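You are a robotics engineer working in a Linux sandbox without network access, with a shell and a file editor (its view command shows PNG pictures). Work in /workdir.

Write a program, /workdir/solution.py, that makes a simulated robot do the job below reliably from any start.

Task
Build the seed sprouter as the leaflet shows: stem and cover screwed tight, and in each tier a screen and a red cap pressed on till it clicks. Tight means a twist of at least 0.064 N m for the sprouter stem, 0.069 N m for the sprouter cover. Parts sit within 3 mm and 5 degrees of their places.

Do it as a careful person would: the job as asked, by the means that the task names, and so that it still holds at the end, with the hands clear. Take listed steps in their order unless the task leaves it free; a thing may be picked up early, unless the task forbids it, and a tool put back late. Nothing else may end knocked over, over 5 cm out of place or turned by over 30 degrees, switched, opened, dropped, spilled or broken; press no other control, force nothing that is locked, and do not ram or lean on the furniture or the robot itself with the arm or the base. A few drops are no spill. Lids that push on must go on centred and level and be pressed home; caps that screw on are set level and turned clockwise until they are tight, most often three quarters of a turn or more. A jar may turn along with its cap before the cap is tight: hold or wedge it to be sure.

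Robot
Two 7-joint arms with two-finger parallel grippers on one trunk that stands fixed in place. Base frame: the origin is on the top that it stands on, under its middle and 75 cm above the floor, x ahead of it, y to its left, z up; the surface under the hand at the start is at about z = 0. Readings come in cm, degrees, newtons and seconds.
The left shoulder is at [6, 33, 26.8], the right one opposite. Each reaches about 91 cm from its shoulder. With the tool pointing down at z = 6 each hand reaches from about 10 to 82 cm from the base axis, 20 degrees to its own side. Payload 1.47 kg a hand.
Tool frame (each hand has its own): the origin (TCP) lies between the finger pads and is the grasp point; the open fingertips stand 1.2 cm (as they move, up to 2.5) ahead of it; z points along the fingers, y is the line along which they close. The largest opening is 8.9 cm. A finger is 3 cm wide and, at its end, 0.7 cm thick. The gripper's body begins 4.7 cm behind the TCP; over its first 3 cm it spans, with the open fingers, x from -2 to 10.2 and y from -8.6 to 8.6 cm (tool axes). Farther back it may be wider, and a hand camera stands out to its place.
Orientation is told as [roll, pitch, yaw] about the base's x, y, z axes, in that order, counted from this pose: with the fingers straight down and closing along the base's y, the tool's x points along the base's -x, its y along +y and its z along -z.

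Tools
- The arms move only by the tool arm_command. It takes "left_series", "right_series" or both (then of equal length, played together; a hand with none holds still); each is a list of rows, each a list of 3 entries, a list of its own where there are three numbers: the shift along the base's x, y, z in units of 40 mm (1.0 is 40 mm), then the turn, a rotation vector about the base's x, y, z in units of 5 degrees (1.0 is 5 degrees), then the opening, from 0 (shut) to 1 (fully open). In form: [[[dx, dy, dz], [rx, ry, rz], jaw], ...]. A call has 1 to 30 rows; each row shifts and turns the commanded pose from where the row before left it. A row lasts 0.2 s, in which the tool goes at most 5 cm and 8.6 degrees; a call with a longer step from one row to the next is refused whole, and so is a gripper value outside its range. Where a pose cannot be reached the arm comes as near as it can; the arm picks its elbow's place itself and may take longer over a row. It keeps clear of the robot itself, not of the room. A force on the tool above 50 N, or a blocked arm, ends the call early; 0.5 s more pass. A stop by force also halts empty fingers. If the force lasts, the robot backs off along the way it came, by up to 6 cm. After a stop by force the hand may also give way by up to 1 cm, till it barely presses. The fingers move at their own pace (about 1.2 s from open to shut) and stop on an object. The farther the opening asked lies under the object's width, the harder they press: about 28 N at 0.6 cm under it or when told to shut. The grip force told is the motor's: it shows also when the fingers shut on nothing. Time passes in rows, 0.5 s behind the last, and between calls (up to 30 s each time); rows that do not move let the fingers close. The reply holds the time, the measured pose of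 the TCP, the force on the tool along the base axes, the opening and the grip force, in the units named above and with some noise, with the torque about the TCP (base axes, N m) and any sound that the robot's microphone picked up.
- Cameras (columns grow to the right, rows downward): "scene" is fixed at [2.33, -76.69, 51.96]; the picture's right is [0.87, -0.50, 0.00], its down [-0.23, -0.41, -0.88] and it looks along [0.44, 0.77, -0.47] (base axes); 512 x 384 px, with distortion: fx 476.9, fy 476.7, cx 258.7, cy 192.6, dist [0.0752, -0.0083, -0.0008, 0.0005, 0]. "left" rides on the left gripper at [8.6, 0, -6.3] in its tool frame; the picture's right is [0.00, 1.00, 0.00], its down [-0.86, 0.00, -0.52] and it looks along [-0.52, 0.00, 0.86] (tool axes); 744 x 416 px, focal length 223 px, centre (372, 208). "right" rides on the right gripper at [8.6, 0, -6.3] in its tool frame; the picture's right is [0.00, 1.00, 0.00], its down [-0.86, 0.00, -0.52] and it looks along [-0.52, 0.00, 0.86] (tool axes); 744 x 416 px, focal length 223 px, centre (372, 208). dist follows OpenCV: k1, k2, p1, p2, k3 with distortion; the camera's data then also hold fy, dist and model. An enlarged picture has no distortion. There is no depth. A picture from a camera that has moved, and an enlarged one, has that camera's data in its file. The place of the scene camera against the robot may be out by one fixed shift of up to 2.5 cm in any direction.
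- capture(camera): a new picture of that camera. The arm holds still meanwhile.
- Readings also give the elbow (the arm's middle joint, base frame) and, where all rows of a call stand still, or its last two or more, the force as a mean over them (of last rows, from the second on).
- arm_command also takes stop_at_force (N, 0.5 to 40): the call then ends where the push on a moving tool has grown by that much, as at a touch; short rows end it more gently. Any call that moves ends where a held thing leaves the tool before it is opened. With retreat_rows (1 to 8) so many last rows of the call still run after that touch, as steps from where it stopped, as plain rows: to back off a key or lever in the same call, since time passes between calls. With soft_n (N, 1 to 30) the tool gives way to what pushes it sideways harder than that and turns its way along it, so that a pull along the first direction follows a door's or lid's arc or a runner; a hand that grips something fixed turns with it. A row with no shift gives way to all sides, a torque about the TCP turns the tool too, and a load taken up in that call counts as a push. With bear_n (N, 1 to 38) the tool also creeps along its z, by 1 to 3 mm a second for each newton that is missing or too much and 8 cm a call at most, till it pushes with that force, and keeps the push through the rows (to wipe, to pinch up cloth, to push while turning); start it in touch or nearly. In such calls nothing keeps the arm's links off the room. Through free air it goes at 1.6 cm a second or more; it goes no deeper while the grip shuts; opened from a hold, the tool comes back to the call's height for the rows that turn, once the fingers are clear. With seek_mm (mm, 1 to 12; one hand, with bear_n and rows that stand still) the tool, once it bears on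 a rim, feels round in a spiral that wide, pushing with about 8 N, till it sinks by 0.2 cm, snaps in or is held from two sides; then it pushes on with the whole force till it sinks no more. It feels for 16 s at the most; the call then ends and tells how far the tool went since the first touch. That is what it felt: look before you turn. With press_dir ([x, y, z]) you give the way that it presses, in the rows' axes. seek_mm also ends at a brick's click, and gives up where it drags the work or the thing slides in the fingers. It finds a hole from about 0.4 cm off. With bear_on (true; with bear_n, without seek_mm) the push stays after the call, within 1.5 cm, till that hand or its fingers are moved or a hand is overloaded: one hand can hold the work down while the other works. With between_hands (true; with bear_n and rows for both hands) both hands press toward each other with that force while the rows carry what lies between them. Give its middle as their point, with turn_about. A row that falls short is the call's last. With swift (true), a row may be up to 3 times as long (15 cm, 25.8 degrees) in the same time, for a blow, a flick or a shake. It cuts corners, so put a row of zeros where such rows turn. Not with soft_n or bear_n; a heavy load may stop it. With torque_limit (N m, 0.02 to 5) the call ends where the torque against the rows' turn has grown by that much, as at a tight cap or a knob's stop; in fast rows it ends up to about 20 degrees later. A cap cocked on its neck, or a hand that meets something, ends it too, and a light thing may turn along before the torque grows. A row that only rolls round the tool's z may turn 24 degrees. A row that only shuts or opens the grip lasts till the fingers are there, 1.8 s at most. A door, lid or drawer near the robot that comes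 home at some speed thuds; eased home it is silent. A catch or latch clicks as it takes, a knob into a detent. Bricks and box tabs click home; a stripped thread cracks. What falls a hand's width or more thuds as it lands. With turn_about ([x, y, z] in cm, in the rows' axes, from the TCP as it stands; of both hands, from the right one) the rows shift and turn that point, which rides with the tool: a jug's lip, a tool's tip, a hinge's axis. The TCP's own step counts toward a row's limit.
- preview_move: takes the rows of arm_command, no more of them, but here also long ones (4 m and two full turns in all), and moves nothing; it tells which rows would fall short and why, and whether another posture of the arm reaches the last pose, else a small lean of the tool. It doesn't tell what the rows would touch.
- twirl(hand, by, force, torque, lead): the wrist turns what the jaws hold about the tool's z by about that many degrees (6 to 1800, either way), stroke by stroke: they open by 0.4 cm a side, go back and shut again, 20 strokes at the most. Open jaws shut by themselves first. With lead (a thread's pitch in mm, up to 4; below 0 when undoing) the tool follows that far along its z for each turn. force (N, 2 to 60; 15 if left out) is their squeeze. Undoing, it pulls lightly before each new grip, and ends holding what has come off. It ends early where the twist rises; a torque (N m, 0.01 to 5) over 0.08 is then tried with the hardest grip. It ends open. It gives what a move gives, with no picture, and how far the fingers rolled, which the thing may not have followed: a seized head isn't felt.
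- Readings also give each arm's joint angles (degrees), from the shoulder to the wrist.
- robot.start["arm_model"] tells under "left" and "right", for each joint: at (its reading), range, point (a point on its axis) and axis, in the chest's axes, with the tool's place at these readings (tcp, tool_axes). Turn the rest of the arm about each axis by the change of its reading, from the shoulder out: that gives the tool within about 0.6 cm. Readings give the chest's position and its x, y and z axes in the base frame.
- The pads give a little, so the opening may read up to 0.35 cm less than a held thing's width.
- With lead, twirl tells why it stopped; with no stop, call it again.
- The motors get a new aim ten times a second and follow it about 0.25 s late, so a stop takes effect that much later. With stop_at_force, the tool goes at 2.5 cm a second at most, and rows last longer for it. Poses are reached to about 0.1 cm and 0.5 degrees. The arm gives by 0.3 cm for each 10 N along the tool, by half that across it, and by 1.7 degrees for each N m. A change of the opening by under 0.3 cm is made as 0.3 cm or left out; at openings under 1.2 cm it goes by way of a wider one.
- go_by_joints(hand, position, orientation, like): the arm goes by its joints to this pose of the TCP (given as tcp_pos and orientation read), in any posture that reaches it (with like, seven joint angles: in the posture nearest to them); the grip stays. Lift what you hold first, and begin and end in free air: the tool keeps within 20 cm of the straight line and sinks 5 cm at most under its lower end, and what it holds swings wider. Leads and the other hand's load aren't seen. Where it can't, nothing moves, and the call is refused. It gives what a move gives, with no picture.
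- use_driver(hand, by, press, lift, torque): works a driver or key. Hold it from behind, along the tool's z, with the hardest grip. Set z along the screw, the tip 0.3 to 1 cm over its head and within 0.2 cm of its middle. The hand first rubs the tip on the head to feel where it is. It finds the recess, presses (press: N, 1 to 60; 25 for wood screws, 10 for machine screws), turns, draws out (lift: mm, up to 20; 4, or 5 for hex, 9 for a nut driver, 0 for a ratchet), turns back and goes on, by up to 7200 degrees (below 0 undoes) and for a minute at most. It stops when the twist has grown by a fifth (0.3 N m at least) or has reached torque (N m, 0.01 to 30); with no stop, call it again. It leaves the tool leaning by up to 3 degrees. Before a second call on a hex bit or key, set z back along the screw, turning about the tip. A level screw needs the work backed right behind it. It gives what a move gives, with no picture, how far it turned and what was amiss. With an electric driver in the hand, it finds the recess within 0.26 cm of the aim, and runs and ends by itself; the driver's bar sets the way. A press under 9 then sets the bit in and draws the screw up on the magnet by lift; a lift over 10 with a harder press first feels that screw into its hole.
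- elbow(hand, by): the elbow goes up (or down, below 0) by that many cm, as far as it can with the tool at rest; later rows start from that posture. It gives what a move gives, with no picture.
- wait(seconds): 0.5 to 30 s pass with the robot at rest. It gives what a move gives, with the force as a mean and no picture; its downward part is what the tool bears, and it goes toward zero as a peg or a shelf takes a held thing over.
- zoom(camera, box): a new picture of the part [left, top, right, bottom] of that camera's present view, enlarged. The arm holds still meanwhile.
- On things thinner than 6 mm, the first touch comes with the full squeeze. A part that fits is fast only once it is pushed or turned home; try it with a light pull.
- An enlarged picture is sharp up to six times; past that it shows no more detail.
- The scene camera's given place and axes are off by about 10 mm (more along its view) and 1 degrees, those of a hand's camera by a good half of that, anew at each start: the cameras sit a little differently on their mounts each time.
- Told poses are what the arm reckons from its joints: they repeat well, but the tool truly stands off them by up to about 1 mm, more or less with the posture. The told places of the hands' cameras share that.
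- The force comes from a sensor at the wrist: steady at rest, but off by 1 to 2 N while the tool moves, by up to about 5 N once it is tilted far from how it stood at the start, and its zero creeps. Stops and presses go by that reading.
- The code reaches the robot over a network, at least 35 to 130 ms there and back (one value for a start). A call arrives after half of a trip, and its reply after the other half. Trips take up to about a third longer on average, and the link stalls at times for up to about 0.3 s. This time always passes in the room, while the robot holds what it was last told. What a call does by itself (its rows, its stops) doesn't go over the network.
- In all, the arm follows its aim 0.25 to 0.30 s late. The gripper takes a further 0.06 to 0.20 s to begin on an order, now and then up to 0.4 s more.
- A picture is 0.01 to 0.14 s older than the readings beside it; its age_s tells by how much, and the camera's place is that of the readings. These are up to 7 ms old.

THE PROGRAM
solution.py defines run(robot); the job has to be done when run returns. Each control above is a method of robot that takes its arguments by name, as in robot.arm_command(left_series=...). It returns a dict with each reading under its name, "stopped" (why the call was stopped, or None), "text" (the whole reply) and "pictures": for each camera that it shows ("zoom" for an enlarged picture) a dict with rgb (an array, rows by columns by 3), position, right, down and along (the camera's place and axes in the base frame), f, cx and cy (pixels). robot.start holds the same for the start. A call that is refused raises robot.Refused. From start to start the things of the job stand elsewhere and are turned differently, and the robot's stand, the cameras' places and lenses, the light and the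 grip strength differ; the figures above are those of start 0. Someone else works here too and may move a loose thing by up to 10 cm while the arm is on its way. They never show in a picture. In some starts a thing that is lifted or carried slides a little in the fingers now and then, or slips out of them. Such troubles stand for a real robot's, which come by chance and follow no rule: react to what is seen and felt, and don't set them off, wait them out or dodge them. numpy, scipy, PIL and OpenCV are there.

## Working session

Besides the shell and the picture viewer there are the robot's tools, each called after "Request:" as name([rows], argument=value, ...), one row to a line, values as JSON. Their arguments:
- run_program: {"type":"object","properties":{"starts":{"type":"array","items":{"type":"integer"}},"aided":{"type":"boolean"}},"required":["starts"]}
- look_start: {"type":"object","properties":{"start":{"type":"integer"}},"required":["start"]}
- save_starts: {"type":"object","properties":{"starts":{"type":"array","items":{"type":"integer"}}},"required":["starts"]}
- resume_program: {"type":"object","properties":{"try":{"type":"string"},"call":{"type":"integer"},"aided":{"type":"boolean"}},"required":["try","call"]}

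Start 0 reads:
time: 0.0
left_tcp_pos: [47.86, 45.66, 26.21]
left_orientation: [0.0, -0.1, 0.0]
left_contact_force: [0.0, 0.0, 0.0]
left_torque: [0.0, 0.0, 0.0]
left_grip_width: 8.87
left_finger_force: 0.2
left_joint angles: [-90.8, -20.8, 65.7, 118.7, 20.0, 71.3, 146.8]
left_elbow: [10.89, 24.69, 55.02]
right_tcp_pos: [38.86, -5.21, 35.13]
right_orientation: [0.0, -0.1, -0.1]
right_contact_force: [0.0, 0.0, 0.0]
right_torque: [0.0, 0.0, 0.0]
right_grip_width: 8.87
right_finger_force: 0.0
right_joint angles: [36.8, -9.3, 3.1, 106.8, 0.5, 82.5, -140.1]
right_elbow: [6.21, -32.5, 56.59]
chest position: [-0.0, -0.01, 26.82]
chest axes: [[1.0, -0.0002, 0.0], [0.0002, 1.0, 0.0], [0.0, 0.0, 1.0]]
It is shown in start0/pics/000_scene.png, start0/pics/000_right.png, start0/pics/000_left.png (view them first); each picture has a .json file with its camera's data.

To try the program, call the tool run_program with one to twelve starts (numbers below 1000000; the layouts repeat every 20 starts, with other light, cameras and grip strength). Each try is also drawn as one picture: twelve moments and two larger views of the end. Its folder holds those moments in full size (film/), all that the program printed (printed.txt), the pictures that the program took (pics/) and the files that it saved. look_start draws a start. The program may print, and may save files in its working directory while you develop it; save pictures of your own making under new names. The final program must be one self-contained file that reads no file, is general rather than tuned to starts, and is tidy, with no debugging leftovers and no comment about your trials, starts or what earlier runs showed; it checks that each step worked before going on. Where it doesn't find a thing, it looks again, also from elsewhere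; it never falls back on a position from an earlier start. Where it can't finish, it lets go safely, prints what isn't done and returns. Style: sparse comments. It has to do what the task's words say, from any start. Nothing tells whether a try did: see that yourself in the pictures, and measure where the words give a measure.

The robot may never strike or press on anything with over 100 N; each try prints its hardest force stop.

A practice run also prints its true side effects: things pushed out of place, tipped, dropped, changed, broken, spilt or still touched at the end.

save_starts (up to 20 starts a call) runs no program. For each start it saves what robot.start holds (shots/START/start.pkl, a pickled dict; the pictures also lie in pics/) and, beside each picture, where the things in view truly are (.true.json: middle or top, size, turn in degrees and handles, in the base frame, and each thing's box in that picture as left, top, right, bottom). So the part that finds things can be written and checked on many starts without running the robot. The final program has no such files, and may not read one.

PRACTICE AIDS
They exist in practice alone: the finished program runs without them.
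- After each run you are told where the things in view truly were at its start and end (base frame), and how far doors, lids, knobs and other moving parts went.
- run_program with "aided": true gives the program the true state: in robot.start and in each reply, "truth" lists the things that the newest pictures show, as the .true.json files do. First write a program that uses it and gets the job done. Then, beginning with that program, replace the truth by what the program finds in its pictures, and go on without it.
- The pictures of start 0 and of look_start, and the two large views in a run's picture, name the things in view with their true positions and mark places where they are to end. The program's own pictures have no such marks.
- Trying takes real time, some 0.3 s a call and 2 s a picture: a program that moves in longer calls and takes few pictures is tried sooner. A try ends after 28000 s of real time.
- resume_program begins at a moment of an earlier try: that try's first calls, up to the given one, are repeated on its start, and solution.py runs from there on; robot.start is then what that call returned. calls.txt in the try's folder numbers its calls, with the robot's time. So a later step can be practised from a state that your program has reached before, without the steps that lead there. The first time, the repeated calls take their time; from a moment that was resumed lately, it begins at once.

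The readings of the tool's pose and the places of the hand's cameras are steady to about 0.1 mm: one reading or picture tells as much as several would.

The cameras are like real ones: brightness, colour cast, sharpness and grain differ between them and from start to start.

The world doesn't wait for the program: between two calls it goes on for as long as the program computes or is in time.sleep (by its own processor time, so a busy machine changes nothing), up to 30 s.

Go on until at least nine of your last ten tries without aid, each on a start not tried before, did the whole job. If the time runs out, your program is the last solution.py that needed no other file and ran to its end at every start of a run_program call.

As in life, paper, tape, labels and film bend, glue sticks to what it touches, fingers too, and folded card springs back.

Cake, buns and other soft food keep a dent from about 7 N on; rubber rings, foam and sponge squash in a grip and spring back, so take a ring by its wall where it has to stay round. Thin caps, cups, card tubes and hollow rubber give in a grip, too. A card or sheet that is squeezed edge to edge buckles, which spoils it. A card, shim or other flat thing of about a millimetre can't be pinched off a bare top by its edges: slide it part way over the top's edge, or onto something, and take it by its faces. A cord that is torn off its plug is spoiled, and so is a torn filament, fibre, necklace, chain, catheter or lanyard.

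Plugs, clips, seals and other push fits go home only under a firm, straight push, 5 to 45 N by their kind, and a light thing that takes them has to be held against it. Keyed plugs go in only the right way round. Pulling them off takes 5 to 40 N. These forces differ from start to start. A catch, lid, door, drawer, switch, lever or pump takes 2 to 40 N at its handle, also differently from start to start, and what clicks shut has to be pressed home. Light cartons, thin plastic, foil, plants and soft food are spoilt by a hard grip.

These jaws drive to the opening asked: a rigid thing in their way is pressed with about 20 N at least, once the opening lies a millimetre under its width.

```bash
cd /workdir; ls -laR . | head -60; nproc; free -g; python3 -V; pip list 2>/dev/null | head -80
```

```text
.:
total 16
drwxr-xr-x  4 agent agent 4096 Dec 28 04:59 .
drwxr-xr-x 22 root  root  4096 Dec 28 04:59 ..
drwxr-xr-x  2 agent agent 4096 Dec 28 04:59 pics
drwxr-xr-x  3 agent agent 4096 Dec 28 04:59 start0

./pics:
total 8
drwxr-xr-x 2 agent agent 4096 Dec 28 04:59 .
drwxr-xr-x 4 agent agent 4096 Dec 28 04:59 ..

./start0:
total 12
drwxr-xr-x 3 agent agent 4096 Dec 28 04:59 .
drwxr-xr-x 4 agent agent 4096 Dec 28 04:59 ..
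drwxr-xr-x 2 agent agent 4096 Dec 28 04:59 pics

./start0/pics:
total 1280
drwxr-xr-x 2 agent agent   4096 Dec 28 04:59 .
drwxr-xr-x 3 agent agent   4096 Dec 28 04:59 ..
-rw-r--r-- 1 agent agent    190 Jan  1  1970 000_left.json
-rw-r--r-- 1 agent agent 416189 Jan  1  1970 000_left.png
-rw-r--r-- 1 agent agent    191 Jan  1  1970 000_right.json
-rw-r--r-- 1 agent agent 510202 Jan  1  1970 000_right.png
-rw-r--r-- 1 agent agent    272 Jan  1  1970 000_scene.json
-rw-r--r-- 1 agent agent 358877 Jan  1  1970 000_scene.png
2
               total        used        free      shared  buff/cache   available
Mem:               3           0           3           0           0           3
Swap:              0           0           0
Python 3.13.15
```

View /workdir/start0/pics/000_scene.png

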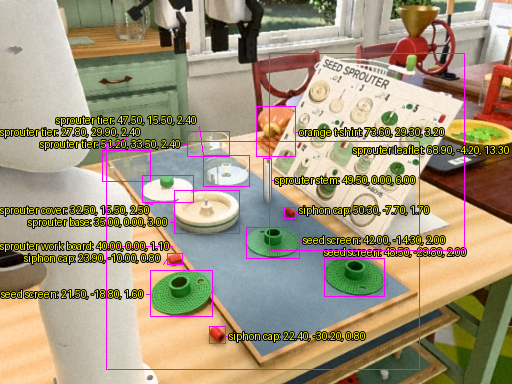

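View /workdir/start0/pics/000_right.png

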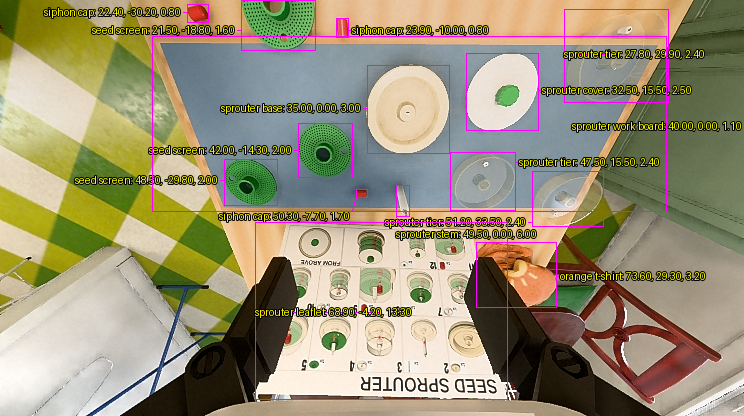

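View /workdir/start0/pics/000_left.png

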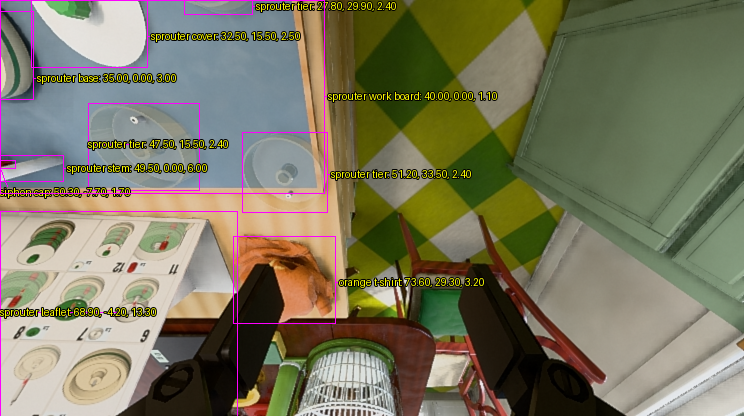

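Request:
save_starts(starts=[0,1,2,3,4,5,6,7,8,9,10,11,12,13,14,15,16,17,18,19])

```text
shots/0: start.pkl, pics/000_scene.true.json, pics/000_right.true.json, pics/000_left.true.json
shots/1: start.pkl, pics/000_scene.true.json, pics/000_right.true.json, pics/000_left.true.json
shots/2: start.pkl, pics/000_scene.true.json, pics/000_right.true.json, pics/000_left.true.json
shots/3: start.pkl, pics/000_scene.true.json, pics/000_right.true.json, pics/000_left.true.json
shots/4: start.pkl, pics/000_scene.true.json, pics/000_right.true.json, pics/000_left.true.json
shots/5: start.pkl, pics/000_scene.true.json, pics/000_right.true.json, pics/000_left.true.json
shots/6: start.pkl, pics/000_scene.true.json, pics/000_right.true.json, pics/000_left.true.json
shots/7: start.pkl, pics/000_scene.true.json, pics/000_right.true.json, pics/000_left.true.json
shots/8: start.pkl, pics/000_scene.true.json, pics/000_right.true.json, pics/000_left.true.json
shots/9: start.pkl, pics/000_scene.true.json, pics/000_right.true.json, pics/000_left.true.json
shots/10: start.pkl, pics/000_scene.true.json, pics/000_right.true.json, pics/000_left.true.json
shots/11: start.pkl, pics/000_scene.true.json, pics/000_right.true.json, pics/000_left.true.json
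shots/12: start.pkl, pics/000_scene.true.json, pics/000_right.true.json, pics/000_left.true.json
shots/13: start.pkl, pics/000_scene.true.json, pics/000_right.true.json, pics/000_left.true.json
shots/14: start.pkl, pics/000_scene.true.json, pics/000_right.true.json, pics/000_left.true.json
shots/15: start.pkl, pics/000_scene.true.json, pics/000_right.true.json, pics/000_left.true.json
shots/16: start.pkl, pics/000_scene.true.json, pics/000_right.true.json, pics/000_left.true.json
shots/17: start.pkl, pics/000_scene.true.json, pics/000_right.true.json, pics/000_left.true.json
shots/18: start.pkl, pics/000_scene.true.json, pics/000_right.true.json, pics/000_left.true.json
shots/19: start.pkl, pics/000_scene.true.json, pics/000_right.true.json, pics/000_left.true.json
```

```bash
cd /workdir; ls shots/0 shots/0/pics; cat shots/0/pics/000_scene.true.json; echo; python3 -c "
import pickle
d=pickle.load(open('shots/0/start.pkl','rb'))
for k,v in d.items():
    if k=='pictures':
        for c,p in v.items(): print(c,{a:(b.shape if a=='rgb' else b) for a,b in p.items()})
    else: print(k,':',v)
"
```

```text
shots/0:
pics
start.pkl

shots/0/pics:
000_left.json
000_left.png
000_left.true.json
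000_right.json
000_right.png
000_right.true.json
000_scene.json
000_scene.png
000_scene.true.json
{"time_s": 0.0, "things": [{"name": "sprouter tier", "centre": [47.5, 15.5, 2.4], "size": [11.0, 11.0, 3.0], "yaw": -90.0, "tilt": 0, "foot_top_z": [0.9, 3.9], "box": [203, 155, 249, 186]}, {"name": "seed screen", "centre": [42.0, -14.3, 2.0], "size": [10.0, 10.0, 2.2], "yaw": -178.0, "tilt": 0, "foot_top_z": [0.9, 3.1], "box": [246, 227, 299, 258]}, {"name": "sprouter tier", "centre": [51.2, 33.5, 2.4], "size": [11.0, 11.0, 3.0], "yaw": 82.0, "tilt": 0, "foot_top_z": [0.9, 3.9], "box": [187, 131, 229, 156]}, {"name": "seed screen", "centre": [48.5, -29.8, 2.0], "size": [10.0, 10.0, 2.2], "yaw": -18.0, "tilt": 0, "foot_top_z": [0.9, 3.1], "box": [324, 258, 384, 296]}, {"name": "sprouter tier", "centre": [27.8, 29.9, 2.4], "size": [11.0, 11.0, 3.0], "yaw": -98.0, "tilt": 0, "foot_top_z": [0.9, 3.9], "box": [102, 150, 150, 181]}, {"name": "seed screen", "centre": [21.5, -18.8, 1.6], "size": [10.0, 10.0, 2.2], "yaw": 94.0, "tilt": 6, "foot_top_z": [0.0, 3.3], "box": [150, 270, 212, 316]}, {"name": "sprouter stem", "centre": [49.5, 0.0, 6.0], "size": [1.4, 1.4, 10.2], "yaw": -90.0, "tilt": 0, "foot_top_z": [0.9, 11.1], "box": [263, 158, 271, 203]}, {"name": "siphon cap", "centre": [22.4, -30.2, 0.8], "size": [1.6, 1.6, 2.0], "yaw": -172.0, "tilt": 89, "foot_top_z": [-0.3, 1.9], "box": [209, 326, 225, 343]}, {"name": "siphon cap", "centre": [23.9, -10.0, 0.8], "size": [1.6, 1.6, 2.0], "yaw": 88.0, "tilt": 89, "foot_top_z": [-0.3, 1.9], "box": [167, 253, 182, 264]}, {"name": "siphon cap", "centre": [50.3, -7.7, 1.7], "size": [1.6, 1.6, 2.0], "yaw": -175.0, "tilt": 90, "foot_top_z": [0.9, 2.5], "box": [284, 207, 295, 218]}, {"name": "sprouter cover", "centre": [32.5, 15.5, 2.5], "size":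 [11.2, 11.2, 3.1], "yaw": -90.0, "tilt": 0, "foot_top_z": [0.9, 4.0], "box": [142, 175, 193, 202]}, {"name": "sprouter base", "centre": [35.0, 0.0, 3.0], "size": [13.0, 12.7, 4.2], "yaw": -90.0, "tilt": 0, "foot_top_z": [0.9, 5.1], "box": [174, 190, 239, 233]}, {"name": "sprouter work board", "centre": [40.0, 0.0, 1.1], "size": [76.0, 30.0, 2.1], "yaw": -90.0, "tilt": 0, "foot_top_z": [0.0, 2.1], "box": [106, 141, 419, 369]}, {"name": "orange t-shirt", "centre": [73.6, 29.3, 3.2], "corners": [[85.1, 34.6, 0.6], [68.2, 35.3, 5.9], [63.9, 21.9, 0.4], [76.3, 20.2, 1.3]], "top_z": 10.4, "own_corners": [[75.0, 21.1, 0.2], [73.2, 27.9, 0.2], [83.9, 33.9, 0.1], [66.1, 23.6, 0.1]], "lies_open": 0.19, "neck": [76.1, 37.0, 0.6], "box": [256, 106, 295, 156]}, {"name": "sprouter leaflet", "centre": [68.9, -4.2, 13.3], "size": [42.0, 19.3, 26.5], "yaw": -93.0, "tilt": 0, "foot_top_z": [0.0, 26.5], "box": [269, 53, 464, 250]}]}
stopped : None
text : time: 0.0
left_tcp_pos: [47.86, 45.66, 26.21]
left_orientation: [0.0, -0.1, 0.0]
left_contact_force: [0.0, 0.0, 0.0]
left_torque: [0.0, 0.0, 0.0]
left_grip_width: 8.87
left_finger_force: 0.2
left_joint angles: [-90.8, -20.8, 65.7, 118.7, 20.0, 71.3, 146.8]
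left_elbow: [10.89, 24.69, 55.02]
right_tcp_pos: [38.86, -5.21, 35.13]
right_orientation: [0.0, -0.1, -0.1]
right_contact_force: [0.0, 0.0, 0.0]
right_torque: [0.0, 0.0, 0.0]
right_grip_width: 8.87
right_finger_force: 0.0
right_joint angles: [36.8, -9.3, 3.1, 106.8, 0.5, 82.5, -140.1]
right_elbow: [6.21, -32.5, 56.59]
chest position: [-0.0, -0.01, 26.82]
chest axes: [[1.0, -0.0002, 0.0], [0.0002, 1.0, 0.0], [0.0, 0.0, 1.0]]
time : 0.0
left_tcp_pos : [47.86, 45.66, 26.21]
left_orientation : [0.0, -0.1, 0.0]
left_contact_force : [0.0, 0.0, 0.0]
left_torque : [0.0, 0.0, 0.0]
left_grip_width : 8.87
left_finger_force : 0.2
left_joint angles : [-90.8, -20.8, 65.7, 118.7, 20.0, 71.3, 146.8]
left_elbow : [10.89, 24.69, 55.02]
right_tcp_pos : [38.86, -5.21, 35.13]
right_orientation : [0.0, -0.1, -0.1]
right_contact_force : [0.0, 0.0, 0.0]
right_torque : [0.0, 0.0, 0.0]
right_grip_width : 8.87
right_finger_force : 0.0
right_joint angles : [36.8, -9.3, 3.1, 106.8, 0.5, 82.5, -140.1]
right_elbow : [6.21, -32.5, 56.59]
chest position : [-0.0, -0.01, 26.82]
chest axes : [[1.0, -0.0002, 0.0], [0.0002, 1.0, 0.0], [0.0, 0.0, 1.0]]
scene {'position': array([  2.33, -76.69,  51.96]), 'right': array([ 0.8662, -0.4997,  0.    ]), 'down': array([-0.2343, -0.4063, -0.8832]), 'along': array([ 0.4413,  0.765 , -0.469 ]), 'f': 476.9, 'cx': 258.7, 'cy': 192.6, 'fy': 476.7, 'dist': array([ 0.0752, -0.0083, -0.0008,  0.0005,  0.    ]), 'model': 'radial', 'age_s': 0.068, 'rgb': (384, 512, 3)}
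right {'position': array([30.24, -5.11, 41.45]), 'right': array([1.7e-03, 1.0e+00, 5.0e-04]), 'down': array([ 0.8548, -0.0016,  0.519 ]), 'along': array([ 5.190e-01, -5.000e-04, -8.548e-01]), 'f': 222.8, 'cx': 372.0, 'cy': 208.0, 'age_s': 0.029, 'rgb': (416, 744, 3)}
left {'position': array([39.21, 45.64, 32.46]), 'right': array([-3.e-04,  1.e+00, -0.e+00]), 'down': array([8.549e-01, 2.000e-04, 5.188e-01]), 'along': array([ 5.188e-01,  1.000e-04, -8.549e-01]), 'f': 222.8, 'cx': 372.0, 'cy': 208.0, 'age_s': 0.036, 'rgb': (416, 744, 3)}
arm_model : {'left': {'at': [-90.79, -20.77, 65.72, 118.65, 19.98, 71.26, 146.83], 'range': [[-175.0, 175.0], [-116.0, 118.0], [-175.0, 175.0], [-3.0, 181.0], [-175.0, 175.0], [-95.0, 178.0], [-175.0, 175.0]], 'point': [[6.0, 33.0, 0.0], [6.0, 33.0, 0.0], [6.14, 22.61, 27.4], [10.9, 24.69, 28.16], [41.46, 41.51, 24.09], [41.46, 41.51, 24.09], [47.83, 45.67, 14.4]], 'axis': [[0.0, 0.0, -1.0], [-0.9999, -0.0137, 0.0], [-0.0049, 0.3547, -0.935], [-0.4228, 0.8466, 0.3233], [-0.7929, -0.5183, 0.3204], [-0.5473, 0.8369, -0.0004], [-0.001, -0.0002, 1.0]], 'slides': [False, False, False, False, False, False, False], 'tcp': [47.84, 45.67, -0.58], 'tool_axes': [[-1.0, -0.0003, -0.001], [-0.0003, 1.0, 0.0002], [0.001, 0.0002, -1.0]]}, 'right': {'at': [36.81, -9.34, 3.09, 106.77, 0.5, 82.5, -140.11], 'range': [[-175.0, 175.0], [-116.0, 118.0], [-175.0, 175.0], [-3.0, 181.0], [-175.0, 175.0], [-95.0, 178.0], [-175.0, 175.0]], 'point': [[6.0, -33.0, 0.0], [6.0, -33.0, 0.0], [2.19, -35.85, 28.91], [6.16, -32.52, 29.77], [32.99, -10.09, 33.02], [32.99, -10.09, 33.02], [38.83, -5.22, 23.32]], 'axis': [[0.0, 0.0, 1.0], [-0.5991, 0.8007, 0.0], [-0.13, -0.0973, 0.9867], [-0.6408, 0.7676, -0.0088], [0.7619, 0.6346, -0.1295], [-0.64, 0.7684, -0.0001], [0.0009, 0.0006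, -1.0]], 'slides': [False, False, False, False, False, False, False], 'tcp': [38.85, -5.22, 8.34], 'tool_axes': [[-1.0, 0.0018, -0.0009], [0.0018, 1.0, 0.0006], [0.0009, 0.0006, -1.0]]}}
```

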